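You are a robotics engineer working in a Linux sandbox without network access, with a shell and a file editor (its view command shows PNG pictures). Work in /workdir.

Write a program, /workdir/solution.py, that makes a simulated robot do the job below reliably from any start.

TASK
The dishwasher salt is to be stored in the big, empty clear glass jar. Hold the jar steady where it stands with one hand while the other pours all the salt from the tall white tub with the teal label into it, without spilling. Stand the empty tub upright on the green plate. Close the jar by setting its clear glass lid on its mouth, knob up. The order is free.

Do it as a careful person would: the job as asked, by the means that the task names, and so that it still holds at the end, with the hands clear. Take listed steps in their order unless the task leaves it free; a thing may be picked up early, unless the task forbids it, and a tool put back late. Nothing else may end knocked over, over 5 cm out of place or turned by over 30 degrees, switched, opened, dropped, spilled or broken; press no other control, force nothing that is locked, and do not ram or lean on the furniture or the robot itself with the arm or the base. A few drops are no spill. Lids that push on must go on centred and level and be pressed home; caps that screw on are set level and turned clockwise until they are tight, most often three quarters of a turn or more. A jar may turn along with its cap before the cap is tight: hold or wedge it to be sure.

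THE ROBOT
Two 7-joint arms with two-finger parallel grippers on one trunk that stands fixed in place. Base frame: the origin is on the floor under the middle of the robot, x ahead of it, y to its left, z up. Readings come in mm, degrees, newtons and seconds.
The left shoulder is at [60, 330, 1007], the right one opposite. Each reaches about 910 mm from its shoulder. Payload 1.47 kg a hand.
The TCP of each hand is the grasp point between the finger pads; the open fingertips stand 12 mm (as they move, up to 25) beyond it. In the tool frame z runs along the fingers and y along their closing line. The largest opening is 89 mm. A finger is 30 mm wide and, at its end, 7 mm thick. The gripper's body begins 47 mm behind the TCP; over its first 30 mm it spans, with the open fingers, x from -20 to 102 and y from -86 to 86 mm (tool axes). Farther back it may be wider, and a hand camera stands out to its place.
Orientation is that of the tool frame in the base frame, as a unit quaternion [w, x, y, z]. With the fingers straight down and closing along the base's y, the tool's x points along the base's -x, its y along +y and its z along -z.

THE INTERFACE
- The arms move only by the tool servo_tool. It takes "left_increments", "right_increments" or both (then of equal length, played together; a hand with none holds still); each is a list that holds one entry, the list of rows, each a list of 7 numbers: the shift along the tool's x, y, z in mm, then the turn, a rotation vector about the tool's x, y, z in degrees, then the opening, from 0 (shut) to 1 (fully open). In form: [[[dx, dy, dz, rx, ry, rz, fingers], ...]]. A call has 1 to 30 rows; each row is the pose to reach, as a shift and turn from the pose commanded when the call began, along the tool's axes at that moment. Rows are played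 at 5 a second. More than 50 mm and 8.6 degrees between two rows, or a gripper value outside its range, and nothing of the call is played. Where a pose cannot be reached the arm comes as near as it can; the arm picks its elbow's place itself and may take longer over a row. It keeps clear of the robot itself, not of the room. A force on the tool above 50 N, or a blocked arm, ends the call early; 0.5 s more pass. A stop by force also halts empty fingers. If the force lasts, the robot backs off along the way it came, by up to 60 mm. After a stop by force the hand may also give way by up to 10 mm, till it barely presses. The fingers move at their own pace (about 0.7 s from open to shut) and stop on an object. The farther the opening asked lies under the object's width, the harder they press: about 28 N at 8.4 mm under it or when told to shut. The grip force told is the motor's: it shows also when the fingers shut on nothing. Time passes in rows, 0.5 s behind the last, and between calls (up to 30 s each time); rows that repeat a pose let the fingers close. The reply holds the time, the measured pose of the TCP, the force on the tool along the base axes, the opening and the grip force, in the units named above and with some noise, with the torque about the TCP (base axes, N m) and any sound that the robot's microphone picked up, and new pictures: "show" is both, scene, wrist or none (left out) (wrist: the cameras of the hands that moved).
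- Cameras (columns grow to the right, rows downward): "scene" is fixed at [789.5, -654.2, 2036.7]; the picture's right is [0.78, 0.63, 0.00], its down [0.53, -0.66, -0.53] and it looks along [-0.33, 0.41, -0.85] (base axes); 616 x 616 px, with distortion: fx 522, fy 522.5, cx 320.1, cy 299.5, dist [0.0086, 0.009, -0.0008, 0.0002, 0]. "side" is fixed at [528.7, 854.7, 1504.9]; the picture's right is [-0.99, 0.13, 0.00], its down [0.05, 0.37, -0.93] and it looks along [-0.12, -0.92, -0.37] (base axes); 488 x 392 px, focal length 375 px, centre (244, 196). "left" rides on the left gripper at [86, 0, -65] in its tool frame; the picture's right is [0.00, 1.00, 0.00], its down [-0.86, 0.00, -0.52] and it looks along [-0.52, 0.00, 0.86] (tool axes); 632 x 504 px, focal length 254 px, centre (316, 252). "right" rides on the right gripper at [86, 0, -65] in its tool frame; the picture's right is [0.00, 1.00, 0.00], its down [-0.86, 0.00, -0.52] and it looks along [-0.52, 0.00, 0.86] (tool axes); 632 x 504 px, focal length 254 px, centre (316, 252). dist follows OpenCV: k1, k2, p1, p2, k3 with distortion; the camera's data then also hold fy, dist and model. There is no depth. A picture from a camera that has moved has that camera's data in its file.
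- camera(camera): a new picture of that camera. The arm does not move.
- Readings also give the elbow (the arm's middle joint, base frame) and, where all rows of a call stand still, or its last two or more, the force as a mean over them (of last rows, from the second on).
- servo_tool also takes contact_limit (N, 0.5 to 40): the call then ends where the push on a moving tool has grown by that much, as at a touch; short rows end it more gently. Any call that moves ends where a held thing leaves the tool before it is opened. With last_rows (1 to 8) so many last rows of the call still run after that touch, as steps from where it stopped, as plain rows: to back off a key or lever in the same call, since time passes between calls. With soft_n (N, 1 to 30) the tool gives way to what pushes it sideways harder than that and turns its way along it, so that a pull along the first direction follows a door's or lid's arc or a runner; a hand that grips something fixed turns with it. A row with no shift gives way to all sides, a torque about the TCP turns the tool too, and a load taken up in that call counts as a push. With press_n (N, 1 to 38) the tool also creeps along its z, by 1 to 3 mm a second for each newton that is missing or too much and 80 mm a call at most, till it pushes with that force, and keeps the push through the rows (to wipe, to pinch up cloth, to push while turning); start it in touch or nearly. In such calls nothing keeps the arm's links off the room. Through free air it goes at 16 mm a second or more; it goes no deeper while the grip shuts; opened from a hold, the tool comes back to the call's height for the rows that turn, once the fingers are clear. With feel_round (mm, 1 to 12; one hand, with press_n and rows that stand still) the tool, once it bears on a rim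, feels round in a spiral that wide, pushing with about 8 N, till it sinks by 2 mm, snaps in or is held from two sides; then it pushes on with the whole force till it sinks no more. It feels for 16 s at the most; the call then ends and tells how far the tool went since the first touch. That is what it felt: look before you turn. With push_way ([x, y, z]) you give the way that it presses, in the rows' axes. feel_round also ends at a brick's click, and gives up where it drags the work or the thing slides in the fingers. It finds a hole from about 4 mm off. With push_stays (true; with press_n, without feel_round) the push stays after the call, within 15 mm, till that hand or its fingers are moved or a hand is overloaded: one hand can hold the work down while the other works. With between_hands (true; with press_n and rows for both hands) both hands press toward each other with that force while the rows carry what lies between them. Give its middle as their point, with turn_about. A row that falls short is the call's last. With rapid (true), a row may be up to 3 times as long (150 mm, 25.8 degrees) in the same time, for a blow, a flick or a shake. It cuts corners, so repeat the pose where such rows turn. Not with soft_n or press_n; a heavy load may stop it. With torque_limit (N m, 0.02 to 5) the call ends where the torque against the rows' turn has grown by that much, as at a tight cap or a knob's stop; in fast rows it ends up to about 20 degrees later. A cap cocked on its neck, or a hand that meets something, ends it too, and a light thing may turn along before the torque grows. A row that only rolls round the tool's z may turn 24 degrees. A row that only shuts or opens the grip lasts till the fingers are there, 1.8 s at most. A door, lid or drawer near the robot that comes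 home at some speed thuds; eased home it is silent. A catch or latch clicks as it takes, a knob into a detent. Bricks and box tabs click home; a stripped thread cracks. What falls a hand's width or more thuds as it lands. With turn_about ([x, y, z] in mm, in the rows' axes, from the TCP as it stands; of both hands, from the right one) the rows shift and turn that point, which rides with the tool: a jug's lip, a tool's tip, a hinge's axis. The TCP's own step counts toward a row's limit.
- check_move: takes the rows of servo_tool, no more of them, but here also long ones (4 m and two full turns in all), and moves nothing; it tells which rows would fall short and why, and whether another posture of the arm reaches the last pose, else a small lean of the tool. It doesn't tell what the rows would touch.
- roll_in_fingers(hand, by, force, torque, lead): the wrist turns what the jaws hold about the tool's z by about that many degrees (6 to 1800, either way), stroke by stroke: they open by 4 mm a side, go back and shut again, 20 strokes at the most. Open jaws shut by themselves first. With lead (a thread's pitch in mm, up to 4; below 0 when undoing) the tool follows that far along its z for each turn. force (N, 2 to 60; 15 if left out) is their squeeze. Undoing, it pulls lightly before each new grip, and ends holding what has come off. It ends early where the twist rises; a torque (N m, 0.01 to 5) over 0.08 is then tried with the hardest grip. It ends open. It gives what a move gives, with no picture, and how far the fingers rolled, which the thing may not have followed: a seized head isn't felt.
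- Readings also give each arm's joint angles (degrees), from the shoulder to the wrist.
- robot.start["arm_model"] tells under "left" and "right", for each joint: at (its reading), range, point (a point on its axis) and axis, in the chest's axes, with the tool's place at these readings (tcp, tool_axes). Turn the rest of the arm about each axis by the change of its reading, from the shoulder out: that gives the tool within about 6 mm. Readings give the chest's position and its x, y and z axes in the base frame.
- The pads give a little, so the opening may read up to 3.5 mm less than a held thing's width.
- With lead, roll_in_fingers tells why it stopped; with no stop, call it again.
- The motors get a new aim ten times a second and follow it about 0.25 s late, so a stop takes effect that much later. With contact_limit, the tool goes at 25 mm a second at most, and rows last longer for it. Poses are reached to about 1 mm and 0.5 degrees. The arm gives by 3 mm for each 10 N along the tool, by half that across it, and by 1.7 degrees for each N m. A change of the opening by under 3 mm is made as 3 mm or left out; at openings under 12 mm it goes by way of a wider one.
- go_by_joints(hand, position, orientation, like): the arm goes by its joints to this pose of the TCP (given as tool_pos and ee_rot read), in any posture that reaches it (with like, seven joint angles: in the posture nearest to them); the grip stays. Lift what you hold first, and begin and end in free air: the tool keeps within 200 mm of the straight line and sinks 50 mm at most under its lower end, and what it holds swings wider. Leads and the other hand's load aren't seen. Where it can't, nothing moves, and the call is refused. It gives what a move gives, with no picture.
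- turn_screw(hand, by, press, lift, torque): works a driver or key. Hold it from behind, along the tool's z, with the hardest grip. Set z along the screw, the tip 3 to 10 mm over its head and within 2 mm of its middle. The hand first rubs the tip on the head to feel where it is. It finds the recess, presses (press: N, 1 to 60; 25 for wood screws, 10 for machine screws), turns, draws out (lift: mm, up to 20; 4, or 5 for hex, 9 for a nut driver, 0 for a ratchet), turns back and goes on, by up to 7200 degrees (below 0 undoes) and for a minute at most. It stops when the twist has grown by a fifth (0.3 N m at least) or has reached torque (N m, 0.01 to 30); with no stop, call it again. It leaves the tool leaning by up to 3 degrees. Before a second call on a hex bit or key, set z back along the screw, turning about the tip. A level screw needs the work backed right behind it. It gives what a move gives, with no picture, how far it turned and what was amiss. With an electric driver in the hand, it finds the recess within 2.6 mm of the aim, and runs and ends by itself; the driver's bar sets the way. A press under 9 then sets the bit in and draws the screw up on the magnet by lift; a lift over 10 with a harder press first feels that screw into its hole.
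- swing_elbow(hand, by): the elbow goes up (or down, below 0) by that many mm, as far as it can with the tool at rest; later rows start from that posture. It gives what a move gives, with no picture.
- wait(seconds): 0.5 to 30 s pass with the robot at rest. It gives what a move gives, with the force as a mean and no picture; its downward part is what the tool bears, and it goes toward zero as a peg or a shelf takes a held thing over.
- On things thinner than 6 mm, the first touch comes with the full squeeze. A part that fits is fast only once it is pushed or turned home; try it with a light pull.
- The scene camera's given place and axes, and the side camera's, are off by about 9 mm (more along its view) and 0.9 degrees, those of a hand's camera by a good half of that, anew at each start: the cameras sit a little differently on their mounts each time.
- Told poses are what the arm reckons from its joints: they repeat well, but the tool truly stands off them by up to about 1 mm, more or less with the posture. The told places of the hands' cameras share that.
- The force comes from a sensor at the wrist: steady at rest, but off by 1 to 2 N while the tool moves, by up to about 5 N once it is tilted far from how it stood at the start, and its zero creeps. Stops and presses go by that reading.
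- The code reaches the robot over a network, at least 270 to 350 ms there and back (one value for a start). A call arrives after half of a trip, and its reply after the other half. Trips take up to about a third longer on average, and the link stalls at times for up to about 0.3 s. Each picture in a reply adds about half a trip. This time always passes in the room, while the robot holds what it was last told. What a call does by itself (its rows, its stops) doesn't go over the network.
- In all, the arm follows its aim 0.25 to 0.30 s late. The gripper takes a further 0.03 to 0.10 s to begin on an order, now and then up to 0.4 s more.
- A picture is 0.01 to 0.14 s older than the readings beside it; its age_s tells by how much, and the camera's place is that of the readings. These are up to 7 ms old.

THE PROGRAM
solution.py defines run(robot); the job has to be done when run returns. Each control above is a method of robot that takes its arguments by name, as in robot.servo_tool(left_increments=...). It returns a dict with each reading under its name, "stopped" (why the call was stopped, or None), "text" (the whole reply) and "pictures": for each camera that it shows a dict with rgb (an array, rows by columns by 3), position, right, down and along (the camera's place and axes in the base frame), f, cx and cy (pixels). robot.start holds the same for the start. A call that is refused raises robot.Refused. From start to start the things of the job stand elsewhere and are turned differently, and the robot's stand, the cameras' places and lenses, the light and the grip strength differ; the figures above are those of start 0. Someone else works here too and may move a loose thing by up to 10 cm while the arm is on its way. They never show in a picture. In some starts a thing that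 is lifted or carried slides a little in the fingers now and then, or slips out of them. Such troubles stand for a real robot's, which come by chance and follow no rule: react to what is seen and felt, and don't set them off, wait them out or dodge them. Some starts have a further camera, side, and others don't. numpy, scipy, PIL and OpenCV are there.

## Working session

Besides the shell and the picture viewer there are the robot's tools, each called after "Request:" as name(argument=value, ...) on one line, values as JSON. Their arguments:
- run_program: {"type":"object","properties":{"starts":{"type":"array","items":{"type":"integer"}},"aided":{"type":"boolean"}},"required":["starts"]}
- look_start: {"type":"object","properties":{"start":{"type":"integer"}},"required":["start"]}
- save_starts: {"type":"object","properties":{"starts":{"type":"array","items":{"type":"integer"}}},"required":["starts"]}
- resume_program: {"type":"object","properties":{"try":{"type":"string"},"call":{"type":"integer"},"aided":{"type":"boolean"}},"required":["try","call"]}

Start 0 reads:
time_s: 0.0
left_tool_pos: [327.3, 330.2, 1229.7]
left_ee_rot: [0.0, 0.0, 1.0, -0.001]
left_ft_force: [0.0, 0.0, 0.0]
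left_wrist_torque: [0.0, 0.0, 0.0]
left_gripper_width: 88.9
left_grasp_force: 0.1
left_joint angles: [49.5, -36.9, -24.8, 99.6, -15.9, 113.8, -157.3]
left_elbow: [-13.1, 449.1, 1270.0]
right_tool_pos: [326.9, -329.9, 1229.2]
right_ee_rot: [0.0, 0.0, 1.0, 0.0]
right_ft_force: [0.0, 0.0, 0.0]
right_wrist_torque: [0.0, 0.0, 0.0]
right_gripper_width: 88.9
right_grasp_force: 0.0
right_joint angles: [57.5, -39.2, -27.6, 99.3, -18.9, 115.4, -152.9]
right_elbow: [0.2, -469.2, 1263.0]
chest position: [0.1, -0.2, 1007.2]
chest axes: [[1.0, 0.0, 0.0], [0.0, 1.0, 0.0], [0.0, 0.0, 1.0]]
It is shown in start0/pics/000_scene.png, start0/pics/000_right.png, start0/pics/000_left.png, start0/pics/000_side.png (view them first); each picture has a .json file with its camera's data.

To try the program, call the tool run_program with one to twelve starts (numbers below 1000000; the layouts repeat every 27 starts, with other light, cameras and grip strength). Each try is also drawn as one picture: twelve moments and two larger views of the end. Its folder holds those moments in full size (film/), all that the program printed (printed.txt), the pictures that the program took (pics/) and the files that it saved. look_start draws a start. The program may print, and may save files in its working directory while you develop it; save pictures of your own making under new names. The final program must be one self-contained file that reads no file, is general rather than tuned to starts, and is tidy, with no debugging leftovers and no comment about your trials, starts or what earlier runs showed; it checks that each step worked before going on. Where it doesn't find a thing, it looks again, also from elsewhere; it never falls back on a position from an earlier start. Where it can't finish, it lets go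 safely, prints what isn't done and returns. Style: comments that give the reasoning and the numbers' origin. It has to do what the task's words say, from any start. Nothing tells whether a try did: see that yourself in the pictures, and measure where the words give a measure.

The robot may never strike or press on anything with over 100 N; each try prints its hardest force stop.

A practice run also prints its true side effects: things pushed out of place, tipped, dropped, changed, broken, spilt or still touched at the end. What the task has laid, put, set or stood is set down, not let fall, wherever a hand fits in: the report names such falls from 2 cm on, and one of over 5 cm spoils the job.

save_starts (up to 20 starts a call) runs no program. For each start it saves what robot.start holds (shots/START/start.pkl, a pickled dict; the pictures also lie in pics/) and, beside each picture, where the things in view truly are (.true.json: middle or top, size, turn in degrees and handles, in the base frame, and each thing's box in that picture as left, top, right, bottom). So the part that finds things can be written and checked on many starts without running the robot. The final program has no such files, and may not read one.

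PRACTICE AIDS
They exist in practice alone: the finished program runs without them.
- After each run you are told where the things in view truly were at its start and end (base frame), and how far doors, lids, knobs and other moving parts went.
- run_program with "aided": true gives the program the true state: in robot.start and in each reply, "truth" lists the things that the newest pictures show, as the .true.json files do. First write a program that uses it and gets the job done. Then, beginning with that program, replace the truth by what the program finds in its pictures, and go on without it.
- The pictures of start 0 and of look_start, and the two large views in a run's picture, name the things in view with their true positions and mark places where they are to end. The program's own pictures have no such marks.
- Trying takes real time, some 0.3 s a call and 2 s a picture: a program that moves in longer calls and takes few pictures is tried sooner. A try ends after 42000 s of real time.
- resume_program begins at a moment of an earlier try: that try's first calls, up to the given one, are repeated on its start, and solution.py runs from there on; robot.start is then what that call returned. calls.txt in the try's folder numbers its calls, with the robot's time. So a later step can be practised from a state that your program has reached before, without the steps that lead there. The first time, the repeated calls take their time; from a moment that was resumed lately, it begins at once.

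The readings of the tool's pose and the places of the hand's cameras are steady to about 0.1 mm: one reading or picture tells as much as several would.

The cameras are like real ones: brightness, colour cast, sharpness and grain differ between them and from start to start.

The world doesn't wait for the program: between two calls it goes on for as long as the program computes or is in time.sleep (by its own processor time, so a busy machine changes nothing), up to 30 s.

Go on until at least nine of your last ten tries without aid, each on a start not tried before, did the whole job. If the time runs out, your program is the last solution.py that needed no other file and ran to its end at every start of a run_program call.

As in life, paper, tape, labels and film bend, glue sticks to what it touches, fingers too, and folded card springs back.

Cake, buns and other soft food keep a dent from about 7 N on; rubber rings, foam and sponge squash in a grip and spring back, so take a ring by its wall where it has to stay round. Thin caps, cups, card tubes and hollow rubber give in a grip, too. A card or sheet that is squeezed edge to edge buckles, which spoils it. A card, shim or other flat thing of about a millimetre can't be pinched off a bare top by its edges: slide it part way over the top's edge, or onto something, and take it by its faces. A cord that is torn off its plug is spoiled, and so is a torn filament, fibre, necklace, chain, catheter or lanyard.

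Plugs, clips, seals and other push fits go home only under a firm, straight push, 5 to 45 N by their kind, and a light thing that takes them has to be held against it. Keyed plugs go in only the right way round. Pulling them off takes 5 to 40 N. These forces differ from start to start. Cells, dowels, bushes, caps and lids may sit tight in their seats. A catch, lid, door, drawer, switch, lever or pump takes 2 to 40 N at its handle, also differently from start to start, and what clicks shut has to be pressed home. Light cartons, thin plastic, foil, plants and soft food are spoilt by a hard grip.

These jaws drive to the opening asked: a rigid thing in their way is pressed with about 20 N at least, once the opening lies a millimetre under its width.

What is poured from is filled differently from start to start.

```bash
cd /workdir; ls -laR . | head -60; nproc; free -g; python3 -c "import sys,cv2,scipy,numpy;print(sys.version,cv2.__version__,scipy.__version__,numpy.__version__)"; pip list 2>/dev/null | head -80
```

```text
.:
total 16
drwxr-xr-x  4 agent agent 4096 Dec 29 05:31 .
drwxr-xr-x 22 root  root  4096 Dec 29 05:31 ..
drwxr-xr-x  2 agent agent 4096 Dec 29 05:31 pics
drwxr-xr-x  3 agent agent 4096 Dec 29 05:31 start0

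./pics:
total 8
drwxr-xr-x 2 agent agent 4096 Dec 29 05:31 .
drwxr-xr-x 4 agent agent 4096 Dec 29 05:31 ..

./start0:
total 12
drwxr-xr-x 3 agent agent 4096 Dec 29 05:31 .
drwxr-xr-x 4 agent agent 4096 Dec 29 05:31 ..
drwxr-xr-x 2 agent agent 4096 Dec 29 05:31 pics

./start0/pics:
total 1832
drwxr-xr-x 2 agent agent   4096 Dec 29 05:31 .
drwxr-xr-x 3 agent agent   4096 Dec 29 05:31 ..
-rw-r--r-- 1 agent agent    194 Jan  1  1970 000_left.json
-rw-r--r-- 1 agent agent 488087 Jan  1  1970 000_left.png
-rw-r--r-- 1 agent agent    195 Jan  1  1970 000_right.json
-rw-r--r-- 1 agent agent 477414 Jan  1  1970 000_right.png
-rw-r--r-- 1 agent agent    273 Jan  1  1970 000_scene.json
-rw-r--r-- 1 agent agent 597606 Jan  1  1970 000_scene.png
-rw-r--r-- 1 agent agent    195 Jan  1  1970 000_side.json
-rw-r--r-- 1 agent agent 281623 Jan  1  1970 000_side.png
2
               total        used        free      shared  buff/cache   available
Mem:               3           0           3           0           0           3
Swap:              0           0           0
3.13.15 (main, Aug  5 2026, 12:25:43) [GCC 15.3.0] 4.12.0 1.16.1 2.3.5
```

View /workdir/start0/pics/000_scene.png

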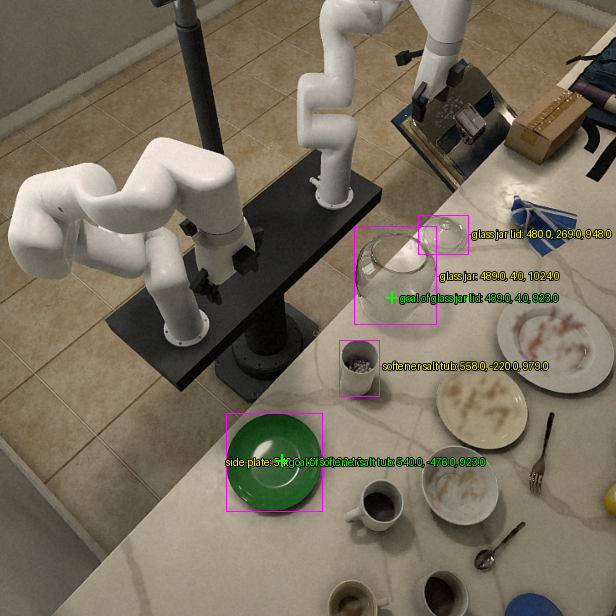

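View /workdir/start0/pics/000_right.png

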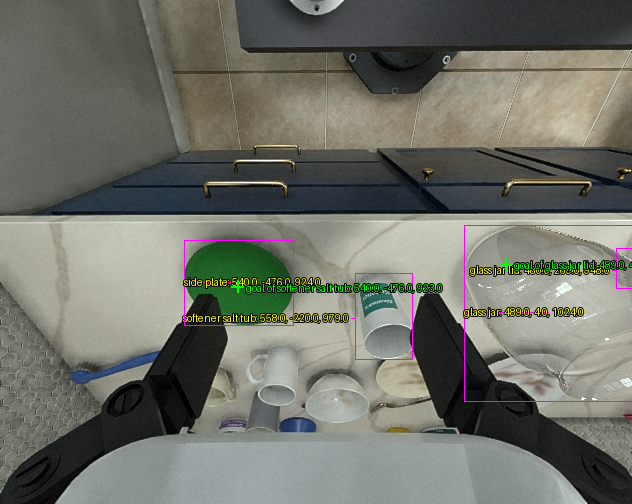

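View /workdir/start0/pics/000_left.png

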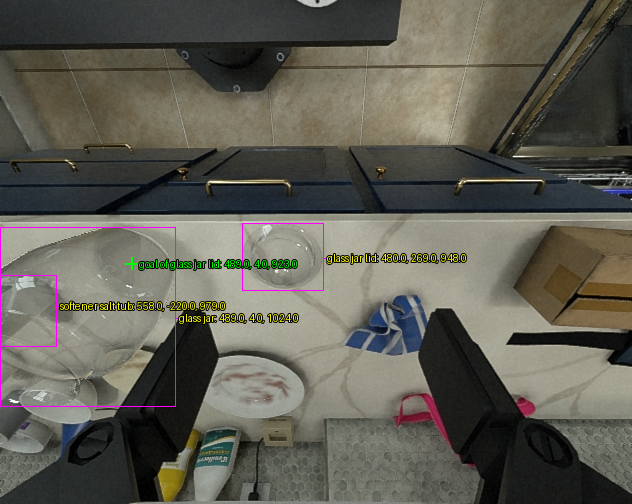

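View /workdir/start0/pics/000_side.png

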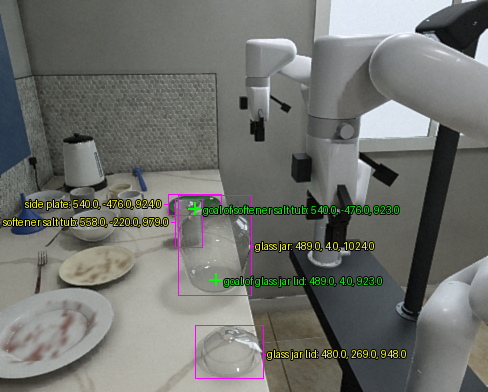

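Request:
save_starts(starts=[0,1,2,3,4,5,6,7,8,9,10,11,12,13,14,15,16,17,18,19])

```text
shots/0: start.pkl, pics/000_scene.true.json, pics/000_right.true.json, pics/000_left.true.json, pics/000_side.true.json
shots/1: start.pkl, pics/000_scene.true.json, pics/000_right.true.json, pics/000_left.true.json, pics/000_side.true.json
shots/2: start.pkl, pics/000_scene.true.json, pics/000_right.true.json, pics/000_left.true.json, pics/000_side.true.json
shots/3: start.pkl, pics/000_scene.true.json, pics/000_right.true.json, pics/000_left.true.json, pics/000_side.true.json
shots/4: start.pkl, pics/000_scene.true.json, pics/000_right.true.json, pics/000_left.true.json, pics/000_side.true.json
shots/5: start.pkl, pics/000_scene.true.json, pics/000_right.true.json, pics/000_left.true.json, pics/000_side.true.json
shots/6: start.pkl, pics/000_scene.true.json, pics/000_right.true.json, pics/000_left.true.json, pics/000_side.true.json
shots/7: start.pkl, pics/000_scene.true.json, pics/000_right.true.json, pics/000_left.true.json, pics/000_side.true.json
shots/8: start.pkl, pics/000_scene.true.json, pics/000_right.true.json, pics/000_left.true.json, pics/000_side.true.json
shots/9: start.pkl, pics/000_scene.true.json, pics/000_right.true.json, pics/000_left.true.json, pics/000_side.true.json
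shots/10: start.pkl, pics/000_scene.true.json, pics/000_right.true.json, pics/000_left.true.json, pics/000_side.true.json
shots/11: start.pkl, pics/000_scene.true.json, pics/000_right.true.json, pics/000_left.true.json, pics/000_side.true.json
shots/12: start.pkl, pics/000_scene.true.json, pics/000_right.true.json, pics/000_left.true.json, pics/000_side.true.json
shots/13: start.pkl, pics/000_scene.true.json, pics/000_right.true.json, pics/000_left.true.json, pics/000_side.true.json
shots/14: start.pkl, pics/000_scene.true.json, pics/000_right.true.json, pics/000_left.true.json, pics/000_side.true.json
shots/15: start.pkl, pics/000_scene.true.json, pics/000_right.true.json, pics/000_left.true.json, pics/000_side.true.json
shots/16: start.pkl, pics/000_scene.true.json, pics/000_right.true.json, pics/000_left.true.json, pics/000_side.true.json
shots/17: start.pkl, pics/000_scene.true.json, pics/000_right.true.json, pics/000_left.true.json, pics/000_side.true.json
shots/18: start.pkl, pics/000_scene.true.json, pics/000_right.true.json, pics/000_left.true.json, pics/000_side.true.json
shots/19: start.pkl, pics/000_scene.true.json, pics/000_right.true.json, pics/000_left.true.json, pics/000_side.true.json
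```

```bash
cd /workdir; cat start0/pics/*.json; ls -R shots | head -40
```

```text
{"position": [241.1, 330.0, 1294.4], "right": [-0.0008, 1.0, -0.001], "down": [0.8564, 0.0012, 0.5164], "along": [0.5164, -0.0004, -0.8564], "f": 253.5, "cx": 316.0, "cy": 252.0, "age_s": 0.029}{"position": [240.7, -329.6, 1294.4], "right": [-0.0004, 1.0, -0.0001], "down": [0.8564, 0.0004, 0.5163], "along": [0.5163, 0.0002, -0.8564], "f": 253.5, "cx": 316.0, "cy": 252.0, "age_s": 0.043}{"position": [789.5, -654.2, 2036.7], "right": [0.7783, 0.6279, 0.0], "down": [0.5328, -0.6603, -0.5293], "along": [-0.3323, 0.4119, -0.8484], "f": 522.0, "cx": 320.1, "cy": 299.5, "fy": 522.5, "dist": [0.0086, 0.009, -0.0008, 0.0002, 0], "model": "radial", "age_s": 0.017}{"position": [528.7, 854.7, 1504.9], "right": [-0.9912, 0.1325, 0.0], "down": [0.0492, 0.3679, -0.9286], "along": [-0.123, -0.9204, -0.3712], "f": 375.2, "cx": 244.0, "cy": 196.0, "age_s": 0.016}shots:
0
1
10
11
12
13
14
15
16
17
18
19
2
3
4
5
6
7
8
9

shots/0:
pics
start.pkl

shots/0/pics:
000_left.json
000_left.png
000_left.true.json
000_right.json
000_right.png
000_right.true.json
000_scene.json
000_scene.png
000_scene.true.json
000_side.json
000_side.png
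000_side.true.json
```

Request:
save_starts(starts=[20,21,22,23,24,25,26,27,28,29,30,31,32,33,34,35,36,37,38,39])

```text
shots/20: start.pkl, pics/000_scene.true.json, pics/000_right.true.json, pics/000_left.true.json, pics/000_side.true.json
shots/21: start.pkl, pics/000_scene.true.json, pics/000_right.true.json, pics/000_left.true.json, pics/000_side.true.json
shots/22: start.pkl, pics/000_scene.true.json, pics/000_right.true.json, pics/000_left.true.json, pics/000_side.true.json
shots/23: start.pkl, pics/000_scene.true.json, pics/000_right.true.json, pics/000_left.true.json, pics/000_side.true.json
shots/24: start.pkl, pics/000_scene.true.json, pics/000_right.true.json, pics/000_left.true.json, pics/000_side.true.json
shots/25: start.pkl, pics/000_scene.true.json, pics/000_right.true.json, pics/000_left.true.json, pics/000_side.true.json
shots/26: start.pkl, pics/000_scene.true.json, pics/000_right.true.json, pics/000_left.true.json, pics/000_side.true.json
shots/27: start.pkl, pics/000_scene.true.json, pics/000_right.true.json, pics/000_left.true.json, pics/000_side.true.json
shots/28: start.pkl, pics/000_scene.true.json, pics/000_right.true.json, pics/000_left.true.json, pics/000_side.true.json
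shots/29: start.pkl, pics/000_scene.true.json, pics/000_right.true.json, pics/000_left.true.json, pics/000_side.true.json
shots/30: start.pkl, pics/000_scene.true.json, pics/000_right.true.json, pics/000_left.true.json, pics/000_side.true.json
shots/31: start.pkl, pics/000_scene.true.json, pics/000_right.true.json, pics/000_left.true.json, pics/000_side.true.json
shots/32: start.pkl, pics/000_scene.true.json, pics/000_right.true.json, pics/000_left.true.json, pics/000_side.true.json
shots/33: start.pkl, pics/000_scene.true.json, pics/000_right.true.json, pics/000_left.true.json, pics/000_side.true.json
shots/34: start.pkl, pics/000_scene.true.json, pics/000_right.true.json, pics/000_left.true.json, pics/000_side.true.json
shots/35: start.pkl, pics/000_scene.true.json, pics/000_right.true.json, pics/000_left.true.json, pics/000_side.true.json
shots/36: start.pkl, pics/000_scene.true.json, pics/000_right.true.json, pics/000_left.true.json, pics/000_side.true.json
shots/37: start.pkl, pics/000_scene.true.json, pics/000_right.true.json, pics/000_left.true.json, pics/000_side.true.json
shots/38: start.pkl, pics/000_scene.true.json, pics/000_right.true.json, pics/000_left.true.json, pics/000_side.true.json
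shots/39: start.pkl, pics/000_scene.true.json, pics/000_right.true.json, pics/000_left.true.json, pics/000_side.true.json
```

```bash
cd /workdir; for f in shots/0/pics/*.true.json; do echo $f; cat $f; echo; done; python3 -c "
import pickle
s=pickle.load(open('shots/0/start.pkl','rb'))
for k,v in s.items():
    if k=='pictures':
        for c,p in v.items(): print(c,{a:(b.shape if a=='rgb' else b) for a,b in p.items()})
    else: print(k,repr(v))
"
```

```text
shots/0/pics/000_left.true.json
{"time_s": 0.0, "things": [{"name": "glass jar", "centre": [489.0, 4.0, 1024.0], "size": [187.0, 182.0, 220.0], "yaw": -68.0, "tilt": 0, "foot_top_z": [914.0, 1134.0], "box": [0, 227, 175, 406]}, {"name": "softener salt tub", "centre": [558.0, -220.0, 979.0], "size": [80.0, 78.0, 130.0], "yaw": -69.0, "tilt": 0, "foot_top_z": [914.0, 1044.0], "box": [0, 275, 56, 346]}, {"name": "side plate", "centre": [540.0, -476.0, 924.0], "size": [200.0, 197.0, 20.0], "yaw": -166.0, "tilt": 0, "foot_top_z": [914.0, 934.0]}, {"name": "glass jar lid", "centre": [480.0, 269.0, 948.0], "size": [132.0, 132.0, 68.0], "yaw": 4.0, "tilt": 0, "foot_top_z": [914.0, 982.0], "box": [242, 223, 323, 290]}]}
shots/0/pics/000_right.true.json
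{"time_s": 0.0, "things": [{"name": "glass jar", "centre": [489.0, 4.0, 1024.0], "size": [187.0, 182.0, 220.0], "yaw": -68.0, "tilt": 0, "foot_top_z": [914.0, 1134.0], "box": [464, 225, 632, 401]}, {"name": "softener salt tub", "centre": [558.0, -220.0, 979.0], "size": [80.0, 78.0, 130.0], "yaw": -69.0, "tilt": 0, "foot_top_z": [914.0, 1044.0], "box": [355, 273, 412, 359]}, {"name": "side plate", "centre": [540.0, -476.0, 924.0], "size": [200.0, 197.0, 20.0], "yaw": -166.0, "tilt": 0, "foot_top_z": [914.0, 934.0], "box": [184, 240, 293, 325]}, {"name": "glass jar lid", "centre": [480.0, 269.0, 948.0], "size": [132.0, 132.0, 68.0], "yaw": 4.0, "tilt": 0, "foot_top_z": [914.0, 982.0], "box": [616, 248, 632, 288]}]}
shots/0/pics/000_scene.true.json
{"time_s": 0.0, "things": [{"name": "glass jar", "centre": [489.0, 4.0, 1024.0], "size": [187.0, 182.0, 220.0], "yaw": -68.0, "tilt": 0, "foot_top_z": [914.0, 1134.0], "box": [354, 226, 436, 324]}, {"name": "softener salt tub", "centre": [558.0, -220.0, 979.0], "size": [80.0, 78.0, 130.0], "yaw": -69.0, "tilt": 0, "foot_top_z": [914.0, 1044.0], "box": [339, 340, 379, 396]}, {"name": "side plate", "centre": [540.0, -476.0, 924.0], "size": [200.0, 197.0, 20.0], "yaw": -166.0, "tilt": 0, "foot_top_z": [914.0, 934.0], "box": [226, 413, 322, 511]}, {"name": "glass jar lid", "centre": [480.0, 269.0, 948.0], "size": [132.0, 132.0, 68.0], "yaw": 4.0, "tilt": 0, "foot_top_z": [914.0, 982.0], "box": [418, 215, 468, 254]}]}
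shots/0/pics/000_side.true.json
{"time_s": 0.0, "things": [{"name": "glass jar", "centre": [489.0, 4.0, 1024.0], "size": [187.0, 182.0, 220.0], "yaw": -68.0, "tilt": 0, "foot_top_z": [914.0, 1134.0], "box": [178, 195, 251, 295]}, {"name": "softener salt tub", "centre": [558.0, -220.0, 979.0], "size": [80.0, 78.0, 130.0], "yaw": -69.0, "tilt": 0, "foot_top_z": [914.0, 1044.0], "box": [175, 199, 202, 247]}, {"name": "side plate", "centre": [540.0, -476.0, 924.0], "size": [200.0, 197.0, 20.0], "yaw": -166.0, "tilt": 0, "foot_top_z": [914.0, 934.0], "box": [168, 194, 221, 215]}, {"name": "glass jar lid", "centre": [480.0, 269.0, 948.0], "size": [132.0, 132.0, 68.0], "yaw": 4.0, "tilt": 0, "foot_top_z": [914.0, 982.0], "box": [195, 325, 263, 378]}]}
stopped None
text 'time_s: 0.0\nleft_tool_pos: [327.3, 330.2, 1229.7]\nleft_ee_rot: [0.0, 0.0, 1.0, -0.001]\nleft_ft_force: [0.0, 0.0, 0.0]\nleft_wrist_torque: [0.0, 0.0, 0.0]\nleft_gripper_width: 88.9\nleft_grasp_force: 0.1\nleft_joint angles: [49.5, -36.9, -24.8, 99.6, -15.9, 113.8, -157.3]\nleft_elbow: [-13.1, 449.1, 1270.0]\nright_tool_pos: [326.9, -329.9, 1229.2]\nright_ee_rot: [0.0, 0.0, 1.0, 0.0]\nright_ft_force: [0.0, 0.0, 0.0]\nright_wrist_torque: [0.0, 0.0, 0.0]\nright_gripper_width: 88.9\nright_grasp_force: 0.0\nright_joint angles: [57.5, -39.2, -27.6, 99.3, -18.9, 115.4, -152.9]\nright_elbow: [0.2, -469.2, 1263.0]\nchest position: [0.1, -0.2, 1007.2]\nchest axes: [[1.0, 0.0, 0.0], [0.0, 1.0, 0.0], [0.0, 0.0, 1.0]]'
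time_s 0.0
left_tool_pos [327.3, 330.2, 1229.7]
left_ee_rot [0.0, 0.0, 1.0, -0.001]
left_ft_force [0.0, 0.0, 0.0]
left_wrist_torque [0.0, 0.0, 0.0]
left_gripper_width 88.9
left_grasp_force 0.1
left_joint angles [49.5, -36.9, -24.8, 99.6, -15.9, 113.8, -157.3]
left_elbow [-13.1, 449.1, 1270.0]
right_tool_pos [326.9, -329.9, 1229.2]
right_ee_rot [0.0, 0.0, 1.0, 0.0]
right_ft_force [0.0, 0.0, 0.0]
right_wrist_torque [0.0, 0.0, 0.0]
right_gripper_width 88.9
right_grasp_force 0.0
right_joint angles [57.5, -39.2, -27.6, 99.3, -18.9, 115.4, -152.9]
right_elbow [0.2, -469.2, 1263.0]
chest position [0.1, -0.2, 1007.2]
chest axes [[1.0, 0.0, 0.0], [0.0, 1.0, 0.0], [0.0, 0.0, 1.0]]
scene {'position': array([ 789.5, -654.2, 2036.7]), 'right': array([0.7783, 0.6279, 0.    ]), 'down': array([ 0.5328, -0.6603, -0.5293]), 'along': array([-0.3323,  0.4119, -0.8484]), 'f': 522.0, 'cx': 320.1, 'cy': 299.5, 'fy': 522.5, 'dist': array([ 0.0086,  0.009 , -0.0008,  0.0002,  0.    ]), 'model': 'radial', 'age_s': 0.017, 'rgb': (616, 616, 3)}
right {'position': array([ 240.7, -329.6, 1294.4]), 'right': array([-4.e-04,  1.e+00, -1.e-04]), 'down': array([8.564e-01, 4.000e-04, 5.163e-01]), 'along': array([ 5.163e-01,  2.000e-04, -8.564e-01]), 'f': 253.5, 'cx': 316.0, 'cy': 252.0, 'age_s': 0.043, 'rgb': (504, 632, 3)}
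left {'position': array([ 241.1,  330. , 1294.4]), 'right': array([-8.e-04,  1.e+00, -1.e-03]), 'down': array([0.8564, 0.0012, 0.5164]), 'along': array([ 5.164e-01, -4.000e-04, -8.564e-01]), 'f': 253.5, 'cx': 316.0, 'cy': 252.0, 'age_s': 0.029, 'rgb': (504, 632, 3)}
side {'position': array([ 528.7,  854.7, 1504.9]), 'right': array([-0.9912,  0.1325,  0.    ]), 'down': array([ 0.0492,  0.3679, -0.9286]), 'along': array([-0.123 , -0.9204, -0.3712]), 'f': 375.2, 'cx': 244.0, 'cy': 196.0, 'age_s': 0.016, 'rgb': (392, 488, 3)}
arm_model {'left': {'at': [49.53, -36.87, -24.83, 99.56, -15.89, 113.82, -157.31], 'range': [[-175.0, 175.0], [-116.0, 118.0], [-175.0, 175.0], [-3.0, 181.0], [-175.0, 175.0], [-95.0, 178.0], [-175.0, 175.0]], 'point': [[60.0, 330.0, 0.0], [60.0, 330.0, 0.0], [-54.1, 463.7, 234.4], [-12.6, 449.0, 263.0], [257.1, 359.9, 469.5], [257.1, 359.9, 469.5], [327.1, 330.5, 372.5]], 'axis': [[0.0, 0.0, -1.0], [0.7607, 0.6491, 0.0], [0.3894, -0.4564, -0.8], [0.4723, 0.8447, -0.252], [-0.8445, 0.3517, -0.404], [0.3851, 0.9229, -0.0016], [0.0005, 0.0016, 1.0]], 'slides': [False, False, False, False, False, False, False], 'tcp': [327.1, 330.2, 222.7], 'tool_axes': [[-1.0, -0.0006, 0.0005], [-0.0006, 1.0, -0.0016], [-0.0005, -0.0016, -1.0]]}, 'right': {'at': [57.53, -39.23, -27.61, 99.33, -18.92, 115.36, -152.9], 'range': [[-175.0, 175.0], [-116.0, 118.0], [-175.0, 175.0], [-3.0, 181.0], [-175.0, 175.0], [-95.0, 178.0], [-175.0, 175.0]], 'point': [[60.0, -330.0, 0.0], [60.0, -330.0, 0.0], [-39.5, -486.4, 226.9], [0.4, -469.0, 256.4], [259.5, -364.4, 469.1], [259.5, -364.4, 469.1], [327.0, -329.8, 372.0]], 'axis': [[0.0, 0.0, 1.0], [-0.8437, 0.5368, 0.0], [-0.3395, -0.5336, 0.7746], [-0.5549, 0.7786, 0.2931], [0.8045, 0.4124, 0.4275], [-0.4562, 0.8899, 0.0], [-0.0007,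 -0.0004, -1.0]], 'slides': [False, False, False, False, False, False, False], 'tcp': [326.9, -329.8, 222.2], 'tool_axes': [[-1.0, -0.0006, 0.0007], [-0.0006, 1.0, -0.0004], [-0.0007, -0.0004, -1.0]]}}
```

```bash
cd /workdir; mkdir -p dev; cat > dev/common.py <<'E'
import pickle, json, glob, numpy as np, cv2, os
def load(i):
    s=pickle.load(open(f'/workdir/shots/{i}/start.pkl','rb'))
    t={}
    for f in glob.glob(f'/workdir/shots/{i}/pics/*.true.json'):
        for th in json.load(open(f))['things']:
            t.setdefault(th['name'],th)
    return s,t
E
python3 -c "
import sys; sys.path.insert(0,'dev')
from common import *
for i in range(40):
    s,t=load(i)
    print(i,list(s['pictures']),'chest',s['chest position'],'L',s['left_tool_pos'],'sc',s['pictures']['scene']['position'],s['pictures']['scene']['rgb'].shape,s['pictures']['scene']['f'],s['pictures']['left']['f'],s['pictures']['left']['rgb'].shape)
    for n,th in sorted(t.items()): print('    ',n,th['centre'],th['size'],th['yaw'],th['foot_top_z'],{k:v for k,v in th.items() if k not in('name','centre','size','yaw','foot_top_z','box','tilt')})
"
```

```text
0 ['scene', 'right', 'left', 'side'] chest [0.1, -0.2, 1007.2] L [327.3, 330.2, 1229.7] sc [ 789.5 -654.2 2036.7] (616, 616, 3) 522.0 253.5 (504, 632, 3)
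     glass jar [489.0, 4.0, 1024.0] [187.0, 182.0, 220.0] -68.0 [914.0, 1134.0] {}
     glass jar lid [480.0, 269.0, 948.0] [132.0, 132.0, 68.0] 4.0 [914.0, 982.0] {}
     side plate [540.0, -476.0, 924.0] [200.0, 197.0, 20.0] -166.0 [914.0, 934.0] {}
     softener salt tub [558.0, -220.0, 979.0] [80.0, 78.0, 130.0] -69.0 [914.0, 1044.0] {}
1 ['scene', 'right', 'left', 'side'] chest [-0.1, 0.1, 1006.9] L [326.9, 330.1, 1229.6] sc [ 494.7  836.7 1696.7] (616, 616, 3) 582.5 253.5 (504, 632, 3)
     glass jar [517.0, 73.0, 1024.0] [187.0, 182.0, 220.0] 90.0 [914.0, 1134.0] {}
     glass jar lid [600.0, 328.0, 948.0] [132.0, 132.0, 68.0] 160.0 [914.0, 982.0] {}
     side plate [514.0, -368.0, 924.0] [200.0, 197.0, 20.0] -9.0 [914.0, 934.0] {}
     softener salt tub [564.0, -127.0, 979.0] [80.0, 78.0, 130.0] 178.0 [914.0, 1044.0] {}
2 ['scene', 'right', 'left', 'side'] chest [-0.0, -0.0, 1006.9] L [433.3, 330.2, 1230.0] sc [ 485.6  507.9 2027.8] (616, 616, 3) 673.6 253.5 (504, 632, 3)Traceback (most recent call last):
  File "<string>", line 7, in <module>
    for n,th in sorted(t.items()): print('    ',n,th['centre'],th['size'],th['yaw'],th['foot_top_z'],{k:v for k,v in th.items() if k not in('name','centre','size','yaw','foot_top_z','box','tilt')})
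                                                               ~~^^^^^^^^
KeyError: 'size'
```

```bash
cd /workdir; cat shots/2/pics/*.true.json; echo; cat > dev/common.py <<'E'
import pickle, json, glob, numpy as np, cv2, os
def load(i):
    s=pickle.load(open(f'/workdir/shots/{i}/start.pkl','rb'))
    t={}
    for f in glob.glob(f'/workdir/shots/{i}/pics/*.true.json'):
        for th in json.load(open(f))['things']:
            t.setdefault(th['name'],{}).update(th)
    return s,t
E
python3 -c "
import sys; sys.path.insert(0,'dev')
from common import *
for i in range(40):
    s,t=load(i)
    print(i,len(s['pictures']),'chest',s['chest position'][2],'L',s['left_tool_pos'],'R',s['right_tool_pos'],'sc',s['pictures']['scene']['position'],s['pictures']['scene']['f'],s['pictures']['left']['f'])
    print('     ',' | '.join(f\"{n[-7:]} {[int(v) for v in th.get('centre',[])]} {[int(v) for v in th.get('size',[])]}\" for n,th in sorted(t.items())))
"
```

```text
{"time_s": 0.0, "things": [{"name": "glass jar", "centre": [547.0, 27.0, 1024.0], "size": [187.0, 182.0, 220.0], "yaw": 87.0, "tilt": 0, "foot_top_z": [914.0, 1134.0], "box": [0, 195, 181, 378]}, {"name": "softener salt tub", "centre": [604.0, -138.0, 979.0], "size": [80.0, 78.0, 130.0], "yaw": -115.0, "tilt": 0, "foot_top_z": [914.0, 1044.0], "box": [0, 245, 83, 334]}, {"name": "side plate", "centre": [528.0, -566.0, 924.0], "size": [200.0, 197.0, 20.0], "yaw": -44.0, "tilt": 0, "foot_top_z": [914.0, 934.0]}, {"name": "glass jar lid", "centre": [511.0, 240.0, 948.0], "size": [132.0, 132.0, 68.0], "yaw": -52.0, "tilt": 0, "foot_top_z": [914.0, 982.0], "box": [218, 175, 305, 255]}, {"name": "dish cloth", "centre": [652.0, 482.0, 927.0], "corners": [[719.0, 380.0, 915.0], [728.0, 589.0, 915.0], [561.0, 515.0, 936.0], [678.0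, 396.0, 919.0]], "top_z": 970.0, "own_corners": [[572.0, 519.0, 915.0], [585.0, 460.0, 916.0], [719.0, 380.0, 915.0], [728.0, 589.0, 915.0]], "lies_open": 0.53, "box": [343, 246, 442, 322]}]}{"time_s": 0.0, "things": [{"name": "glass jar", "centre": [547.0, 27.0, 1024.0], "size": [187.0, 182.0, 220.0], "yaw": 87.0, "tilt": 0, "foot_top_z": [914.0, 1134.0], "box": [471, 263, 632, 444]}, {"name": "softener salt tub", "centre": [604.0, -138.0, 979.0], "size": [80.0, 78.0, 130.0], "yaw": -115.0, "tilt": 0, "foot_top_z": [914.0, 1044.0], "box": [395, 300, 441, 385]}, {"name": "side plate", "centre": [528.0, -566.0, 924.0], "size": [200.0, 197.0, 20.0], "yaw": -44.0, "tilt": 0, "foot_top_z": [914.0, 934.0], "box": [126, 239, 242, 328]}, {"name": "glass jar lid", "centre": [511.0, 240.0, 948.0], "size": [132.0, 132.0, 68.0], "yaw": -52.0, "tilt": 0, "foot_top_z": [914.0, 982.0], "box": [600, 257, 632, 311]}, {"name": "dish cloth", "centre": [652.0, 482.0, 927.0], "corners": [[719.0, 380.0, 915.0], [728.0, 589.0, 915.0], [561.0, 515.0, 936.0], [678.0, 396.0, 919.0]], "top_z": 970.0, "own_corners": [[572.0, 519.0, 915.0], [585.0, 460.0, 916.0], [719.0, 380.0, 915.0], [728.0, 589.0, 915.0]], "lies_open": 0.53}]}{"time_s": 0.0, "things": [{"name": "glass jar", "centre": [547.0, 27.0, 1024.0], "size": [187.0, 182.0, 220.0], "yaw": 87.0, "tilt": 0, "foot_top_z": [914.0, 1134.0], "box": [196, 341, 314, 475]}, {"name": "softener salt tub", "centre": [604.0, -138.0, 979.0], "size": [80.0, 78.0, 130.0], "yaw": -115.0, "tilt": 0, "foot_top_z": [914.0, 1044.0], "box": [196, 302, 247, 375]}, {"name": "side plate", "centre": [528.0, -566.0, 924.0], "size": [200.0, 197.0, 20.0], "yaw": -44.0, "tilt": 0, "foot_top_z": [914.0, 934.0], "box": [212, 152, 302, 217]}, {"name": "glass jar lid", "centre":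 [511.0, 240.0, 948.0], "size": [132.0, 132.0, 68.0], "yaw": -52.0, "tilt": 0, "foot_top_z": [914.0, 982.0], "box": [246, 515, 333, 607]}, {"name": "dish cloth", "centre": [652.0, 482.0, 927.0], "corners": [[719.0, 380.0, 915.0], [728.0, 589.0, 915.0], [561.0, 515.0, 936.0], [678.0, 396.0, 919.0]], "top_z": 970.0, "own_corners": [[572.0, 519.0, 915.0], [585.0, 460.0, 916.0], [719.0, 380.0, 915.0], [728.0, 589.0, 915.0]], "lies_open": 0.53}]}{"time_s": 0.0, "things": [{"name": "glass jar", "centre": [547.0, 27.0, 1024.0], "size": [187.0, 182.0, 220.0], "yaw": 87.0, "tilt": 0, "foot_top_z": [914.0, 1134.0], "box": [295, 229, 373, 306]}, {"name": "softener salt tub", "centre": [604.0, -138.0, 979.0], "size": [80.0, 78.0, 130.0], "yaw": -115.0, "tilt": 0, "foot_top_z": [914.0, 1044.0], "box": [250, 271, 282, 304]}, {"name": "side plate", "centre": [528.0, -566.0, 924.0], "size": [200.0, 197.0, 20.0], "yaw": -44.0, "tilt": 0, "foot_top_z": [914.0, 934.0], "box": [71, 219, 144, 292]}, {"name": "glass jar lid", "centre": [511.0, 240.0, 948.0], "size": [132.0, 132.0, 68.0], "yaw": -52.0, "tilt": 0, "foot_top_z": [914.0, 982.0], "box": [380, 236, 430, 286]}, {"name": "dish cloth", "centre": [652.0, 482.0, 927.0], "corners": [[719.0, 380.0, 915.0], [728.0, 589.0, 915.0], [561.0, 515.0, 936.0], [678.0, 396.0, 919.0]], "top_z": 970.0, "own_corners": [[572.0, 519.0, 915.0], [585.0, 460.0, 916.0], [719.0, 380.0, 915.0], [728.0, 589.0, 915.0]], "lies_open": 0.53, "box": [460, 292, 488, 353]}]}
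0 4 chest 1007.2 L [327.3, 330.2, 1229.7] R [326.9, -329.9, 1229.2] sc [ 789.5 -654.2 2036.7] 522.0 253.5
      ass jar [489, 4, 1024] [187, 182, 220] | jar lid [480, 269, 948] [132, 132, 68] | e plate [540, -476, 924] [200, 197, 20] | alt tub [558, -220, 979] [80, 78, 130]
1 4 chest 1006.9 L [326.9, 330.1, 1229.6] R [327.1, -330.0, 1229.2] sc [ 494.7  836.7 1696.7] 582.5 253.5
      ass jar [517, 73, 1024] [187, 182, 220] | jar lid [600, 328, 948] [132, 132, 68] | e plate [514, -368, 924] [200, 197, 20] | alt tub [564, -127, 979] [80, 78, 130]
2 4 chest 1006.9 L [433.3, 330.2, 1230.0] R [327.1, -329.8, 1229.7] sc [ 485.6  507.9 2027.8] 673.6 253.5
      h cloth [652, 482, 927] [] | ass jar [547, 27, 1024] [187, 182, 220] | jar lid [511, 240, 948] [132, 132, 68] | e plate [528, -566, 924] [200, 197, 20] | alt tub [604, -138, 979] [80, 78, 130]
3 4 chest 1006.9 L [327.1, 329.9, 1229.5] R [326.9, -330.3, 1229.8] sc [1006.1 -632.2 1799. ] 568.9 253.5
      ass jar [553, 85, 1024] [187, 182, 220] | jar lid [526, 323, 948] [132, 132, 68] | e plate [499, -384, 924] [200, 197, 20] | alt tub [572, -94, 979] [80, 78, 130]
4 4 chest 1006.9 L [434.1, 330.6, 1229.3] R [327.4, -329.9, 1229.5] sc [ 948.8 -680.3 2292.6] 765.5 253.5
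      ass jar [573, 124, 1024] [187, 182, 220] | jar lid [554, 368, 948] [132, 132, 68] | e plate [583, -317, 924] [200, 197, 20] | alt tub [495, -69, 979] [80, 78, 130]
5 4 chest 1007.1 L [327.4, 329.9, 1229.4] R [327.3, -330.2, 1229.6] sc [1015.4 -522.5 1973.4] 557.0 253.5
      ass jar [625, 61, 1024] [187, 182, 220] | jar lid [710, 345, 948] [132, 132, 68] | e plate [628, -329, 924] [200, 197, 20] | alt tub [722, -126, 979] [80, 78, 130]
6 4 chest 1007.0 L [433.8, 329.9, 1229.8] R [327.3, -330.5, 1229.5] sc [1129.2  187.4 2003.9] 586.4 253.5
      ass jar [591, 82, 1024] [187, 182, 220] | jar lid [599, 293, 948] [132, 132, 68] | e plate [587, -462, 924] [200, 197, 20] | alt tub [631, -106, 979] [80, 78, 130]
7 4 chest 1007.2 L [433.2, 330.1, 1229.8] R [327.0, -330.0, 1229.5] sc [ 811.9 -720.3 2030.2] 526.4 253.5
      h cloth [702, 482, 927] [] | ass jar [609, -3, 1024] [187, 182, 220] | jar lid [585, 277, 948] [132, 132, 68] | e plate [574, -483, 924] [200, 197, 20] | alt tub [575, -268, 979] [80, 78, 130]
8 4 chest 1006.9 L [433.9, 329.9, 1229.4] R [327.1, -329.9, 1229.5] sc [1147.  -470.1 1947. ] 596.2 253.5
      ass jar [676, 84, 1024] [187, 182, 220] | jar lid [601, 299, 948] [132, 132, 68] | e plate [656, -434, 924] [200, 197, 20] | alt tub [664, -109, 979] [80, 78, 130]
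9 4 chest 1007.1 L [327.3, 330.0, 1229.4] R [327.1, -330.1, 1229.4] sc [1078.6 -624.2 1960. ] 553.1 253.5
      ass jar [588, 48, 1024] [187, 182, 220] | jar lid [582, 293, 948] [132, 132, 68] | e plate [600, -515, 924] [200, 197, 20] | alt tub [672, -136, 979] [80, 78, 130]
10 4 chest 1007.0 L [327.4, 330.8, 1229.9] R [326.8, -330.5, 1229.3] sc [ 996.6  110.  2059.8] 568.9 253.5
      ass jar [510, 71, 1024] [187, 182, 220] | jar lid [566, 272, 948] [132, 132, 68] | e plate [517, -474, 924] [200, 197, 20] | alt tub [491, -203, 979] [80, 78, 130]
11 4 chest 1007.1 L [434.1, 330.2, 1229.3] R [327.6, -329.5, 1229.1] sc [1153.5  211.2 1950.7] 607.7 253.5
      ass jar [656, 69, 1024] [187, 182, 220] | jar lid [604, 278, 948] [132, 132, 68] | e plate [661, -378, 924] [200, 197, 20] | alt tub [590, -134, 979] [80, 78, 130]
12 4 chest 1007.0 L [433.8, 330.0, 1229.5] R [327.0, -329.8, 1229.5] sc [1138.6  -14.4 2006.9] 647.8 253.5
      ass jar [663, 61, 1024] [187, 182, 220] | jar lid [656, 272, 948] [132, 132, 68] | e plate [620, -359, 924] [200, 197, 20] | alt tub [674, -156, 979] [80, 78, 130]
13 4 chest 1006.9 L [326.8, 330.4, 1229.9] R [327.2, -330.0, 1229.4] sc [1070.8 -599.2 1814. ] 552.3 253.5
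      ass jar [518, 67, 1024] [187, 182, 220] | jar lid [544, 286, 948] [132, 132, 68] | e plate [512, -377, 924] [200, 197, 20] | alt tub [633, -158, 979] [80, 78, 130]
14 4 chest 1006.9 L [327.3, 330.2, 1230.3] R [327.0, -330.0, 1229.5] sc [1123.2  125.8 2009.6] 619.5 253.5
      ass jar [628, 93, 1024] [187, 182, 220] | jar lid [676, 300, 948] [132, 132, 68] | e plate [591, -363, 924] [200, 197, 20] | alt tub [621, -142, 979] [80, 78, 130]
15 4 chest 1006.9 L [433.9, 330.2, 1229.4] R [327.3, -330.1, 1229.3] sc [1165.8 -780.6 1762.8] 537.3 253.5
      ass jar [634, 9, 1024] [187, 182, 220] | jar lid [727, 234, 948] [132, 132, 68] | e plate [630, -490, 924] [200, 197, 20] | alt tub [696, -199, 979] [80, 78, 130]
16 4 chest 1006.9 L [434.0, 329.9, 1229.1] R [327.3, -330.0, 1229.6] sc [ 622.2 -685.4 1926.7] 542.4 253.5
      h cloth [652, 532, 927] [] | ass jar [481, 75, 1024] [187, 182, 220] | jar lid [609, 295, 948] [132, 132, 68] | e plate [526, -332, 924] [200, 197, 20] | alt tub [535, -132, 979] [80, 78, 130]
17 4 chest 1006.9 L [327.1, 329.9, 1229.6] R [327.5, -329.8, 1229.3] sc [ 956.   209.9 2021.2] 619.8 253.5
      ass jar [495, 52, 1024] [187, 182, 220] | jar lid [504, 284, 948] [132, 132, 68] | e plate [516, -365, 924] [200, 197, 20] | alt tub [457, -140, 979] [80, 78, 130]
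18 4 chest 1007.0 L [327.4, 329.7, 1229.8] R [326.7, -329.6, 1229.3] sc [ 663.4 -605.  1938. ] 594.2 253.5
      ass jar [630, 50, 1024] [187, 182, 220] | jar lid [529, 305, 948] [132, 132, 68] | e plate [514, -310, 924] [200, 197, 20] | alt tub [642, -132, 979] [80, 78, 130]
19 4 chest 1006.9 L [327.1, 330.1, 1229.5] R [327.2, -330.1, 1229.2] sc [ 327.2  729.3 1897.3] 619.8 253.5
      ass jar [526, 172, 1024] [187, 182, 220] | jar lid [573, 362, 948] [132, 132, 68] | e plate [527, -459, 924] [200, 197, 20] | alt tub [635, -90, 979] [80, 78, 130]
20 4 chest 1006.9 L [433.8, 329.9, 1229.6] R [326.9, -330.1, 1229.4] sc [1076.3 -536.5 1794.1] 578.9 253.5
      h cloth [702, 482, 927] [] | ass jar [565, 35, 1024] [187, 182, 220] | jar lid [687, 281, 948] [132, 132, 68] | e plate [555, -284, 924] [200, 197, 20] | alt tub [765, -246, 979] [80, 78, 130]
21 4 chest 1006.9 L [433.5, 330.0, 1229.9] R [327.1, -329.4, 1229.3] sc [ 963.2 -644.9 1987.9] 549.4 253.5
      h cloth [652, 482, 927] [] | ass jar [561, 10, 1024] [187, 182, 220] | jar lid [565, 248, 948] [132, 132, 68] | e plate [515, -512, 924] [200, 197, 20] | alt tub [467, -192, 979] [80, 78, 130]
22 4 chest 1007.3 L [327.4, 330.0, 1229.4] R [326.9, -330.4, 1228.9] sc [ 852.5 -657.1 1889.9] 532.7 253.5
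      ass jar [538, 123, 1024] [187, 182, 220] | jar lid [611, 387, 948] [132, 132, 68] | e plate [528, -321, 924] [200, 197, 20] | alt tub [536, -83, 979] [80, 78, 130]
23 4 chest 1006.9 L [327.1, 330.5, 1230.0] R [327.1, -330.2, 1229.5] sc [ 714.  -570.2 1946.4] 555.2 253.5
      ass jar [494, 111, 1024] [187, 182, 220] | jar lid [533, 347, 948] [132, 132, 68] | e plate [518, -287, 924] [200, 197, 20] | alt tub [616, -81, 979] [80, 78, 130]
24 4 chest 1007.0 L [433.7, 330.4, 1229.6] R [326.9, -330.4, 1229.1] sc [ 749.5 1475.1 2125. ] 848.1 253.5
      ass jar [663, 107, 1024] [187, 182, 220] | jar lid [644, 356, 948] [132, 132, 68] | e plate [633, -367, 924] [200, 197, 20] | alt tub [701, -83, 979] [80, 78, 130]
25 4 chest 1007.0 L [327.3, 329.9, 1229.5] R [326.9, -330.3, 1229.4] sc [1078.6 -503.7 1944.5] 580.9 253.5
      ass jar [601, 91, 1024] [187, 182, 220] | jar lid [618, 309, 948] [132, 132, 68] | e plate [564, -416, 924] [200, 197, 20] | alt tub [539, -105, 979] [80, 78, 130]
26 4 chest 1006.9 L [327.6, 329.8, 1229.4] R [326.8, -329.7, 1229.1] sc [1071.   251.  2052.5] 632.1 253.5
      ass jar [598, 111, 1024] [187, 182, 220] | jar lid [602, 358, 948] [132, 132, 68] | e plate [629, -320, 924] [200, 197, 20] | alt tub [672, -97, 979] [80, 78, 130]
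27 4 chest 1007.1 L [433.2, 329.7, 1229.6] R [326.8, -329.7, 1229.7] sc [ 913.6 -725.1 1918.2] 517.4 253.5
      h cloth [652, 482, 927] [] | ass jar [489, 4, 1024] [187, 182, 220] | jar lid [480, 269, 948] [132, 132, 68] | e plate [540, -476, 924] [200, 197, 20] | alt tub [558, -220, 979] [80, 78, 130]
28 4 chest 1007.0 L [327.2, 330.5, 1229.8] R [326.9, -329.7, 1229.8] sc [-306.7  732.9 1998.6] 848.1 253.5
      ass jar [517, 73, 1024] [187, 182, 220] | jar lid [600, 328, 948] [132, 132, 68] | e plate [514, -368, 924] [200, 197, 20] | alt tub [564, -127, 979] [80, 78, 130]
29 4 chest 1007.1 L [433.8, 330.0, 1229.9] R [327.1, -330.2, 1229.4] sc [ 481.4  506.4 2029.2] 673.2 253.5
      h cloth [652, 482, 927] [] | ass jar [547, 27, 1024] [187, 182, 220] | jar lid [511, 240, 948] [132, 132, 68] | e plate [528, -566, 924] [200, 197, 20] | alt tub [604, -138, 979] [80, 78, 130]
30 4 chest 1007.0 L [327.3, 330.2, 1229.4] R [327.1, -330.2, 1229.3] sc [1045.2  113.5 1997. ] 633.5 253.5
      ass jar [553, 85, 1024] [187, 182, 220] | jar lid [526, 323, 948] [132, 132, 68] | e plate [499, -384, 924] [200, 197, 20] | alt tub [572, -94, 979] [80, 78, 130]
31 4 chest 1006.9 L [326.8, 329.8, 1229.8] R [326.8, -330.1, 1229.4] sc [ 766.7 -583.5 1984. ] 550.5 253.5
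      ass jar [573, 124, 1024] [187, 182, 220] | jar lid [554, 368, 948] [132, 132, 68] | e plate [583, -317, 924] [200, 197, 20] | alt tub [495, -69, 979] [80, 78, 130]
32 4 chest 1007.0 L [326.9, 330.4, 1229.5] R [327.2, -330.2, 1229.5] sc [ 483.1  819.2 1780.8] 609.5 253.5
      ass jar [625, 61, 1024] [187, 182, 220] | jar lid [710, 345, 948] [132, 132, 68] | e plate [628, -329, 924] [200, 197, 20] | alt tub [722, -126, 979] [80, 78, 130]
33 4 chest 1007.1 L [434.0, 330.2, 1229.5] R [327.1, -329.9, 1229.5] sc [ 525.8  571.4 2003.5] 620.0 253.5
      ass jar [591, 82, 1024] [187, 182, 220] | jar lid [599, 293, 948] [132, 132, 68] | e plate [587, -462, 924] [200, 197, 20] | alt tub [631, -106, 979] [80, 78, 130]
34 4 chest 1006.8 L [434.0, 330.3, 1229.2] R [327.1, -330.2, 1229.4] sc [ 481.4  653.4 1909.2] 624.9 253.5
      h cloth [702, 482, 927] [] | ass jar [609, -3, 1024] [187, 182, 220] | jar lid [585, 277, 948] [132, 132, 68] | e plate [574, -483, 924] [200, 197, 20] | alt tub [575, -268, 979] [80, 78, 130]
35 4 chest 1007.1 L [327.2, 330.3, 1229.3] R [327.2, -330.1, 1229.4] sc [ 688.   576.4 1983.4] 682.7 253.5
      ass jar [676, 84, 1024] [187, 182, 220] | jar lid [601, 299, 948] [132, 132, 68] | e plate [656, -434, 924] [200, 197, 20] | alt tub [664, -109, 979] [80, 78, 130]
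36 4 chest 1007.0 L [326.9, 330.1, 1229.8] R [327.1, -329.9, 1229.6] sc [1017.8  261.1 2058.2] 572.4 253.5
      ass jar [588, 48, 1024] [187, 182, 220] | jar lid [582, 293, 948] [132, 132, 68] | e plate [600, -515, 924] [200, 197, 20] | alt tub [672, -136, 979] [80, 78, 130]
37 4 chest 1007.0 L [326.9, 330.1, 1229.8] R [326.9, -330.0, 1229.6] sc [ 420.7  564.6 1983.5] 627.2 253.5
      ass jar [510, 71, 1024] [187, 182, 220] | jar lid [566, 272, 948] [132, 132, 68] | e plate [517, -474, 924] [200, 197, 20] | alt tub [491, -203, 979] [80, 78, 130]
38 4 chest 1007.2 L [327.2, 329.9, 1229.6] R [327.1, -329.9, 1229.6] sc [ 404.6 1068.2 1917.1] 848.1 253.5
      ass jar [656, 69, 1024] [187, 182, 220] | jar lid [604, 278, 948] [132, 132, 68] | e plate [661, -378, 924] [200, 197, 20] | alt tub [590, -134, 979] [80, 78, 130]
39 4 chest 1007.1 L [434.1, 329.6, 1229.7] R [326.8, -330.3, 1229.6] sc [1130.7 -426.7 1922.1] 603.7 253.5
      ass jar [663, 61, 1024] [187, 182, 220] | jar lid [656, 272, 948] [132, 132, 68] | e plate [620, -359, 924] [200, 197, 20] | alt tub [674, -156, 979] [80, 78, 130]
```

```bash
cd /workdir; mkdir -p v; python3 -c "
import sys; sys.path.insert(0,'dev')
from common import *
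def sheet(ids,cam,cols,name,sc=1):
    ims=[]
    for i in ids:
        s,t=load(i); im=cv2.cvtColor(s['pictures'][cam]['rgb'],cv2.COLOR_RGB2BGR)
        im=cv2.resize(im,None,fx=sc,fy=sc,interpolation=cv2.INTER_AREA)
        cv2.putText(im,str(i),(5,20),0,0.7,(0,255,255),2); ims.append(im)
    cv2.imwrite(name,np.vstack([np.hstack(ims[k:k+cols]) for k in range(0,len(ims),cols)]))
sheet(range(0,9),'scene',3,'v/a.png')
sheet(range(9,18),'scene',3,'v/b.png')
sheet(range(0,9),'right',3,'v/c.png')
"
```

```text
(no output)
```

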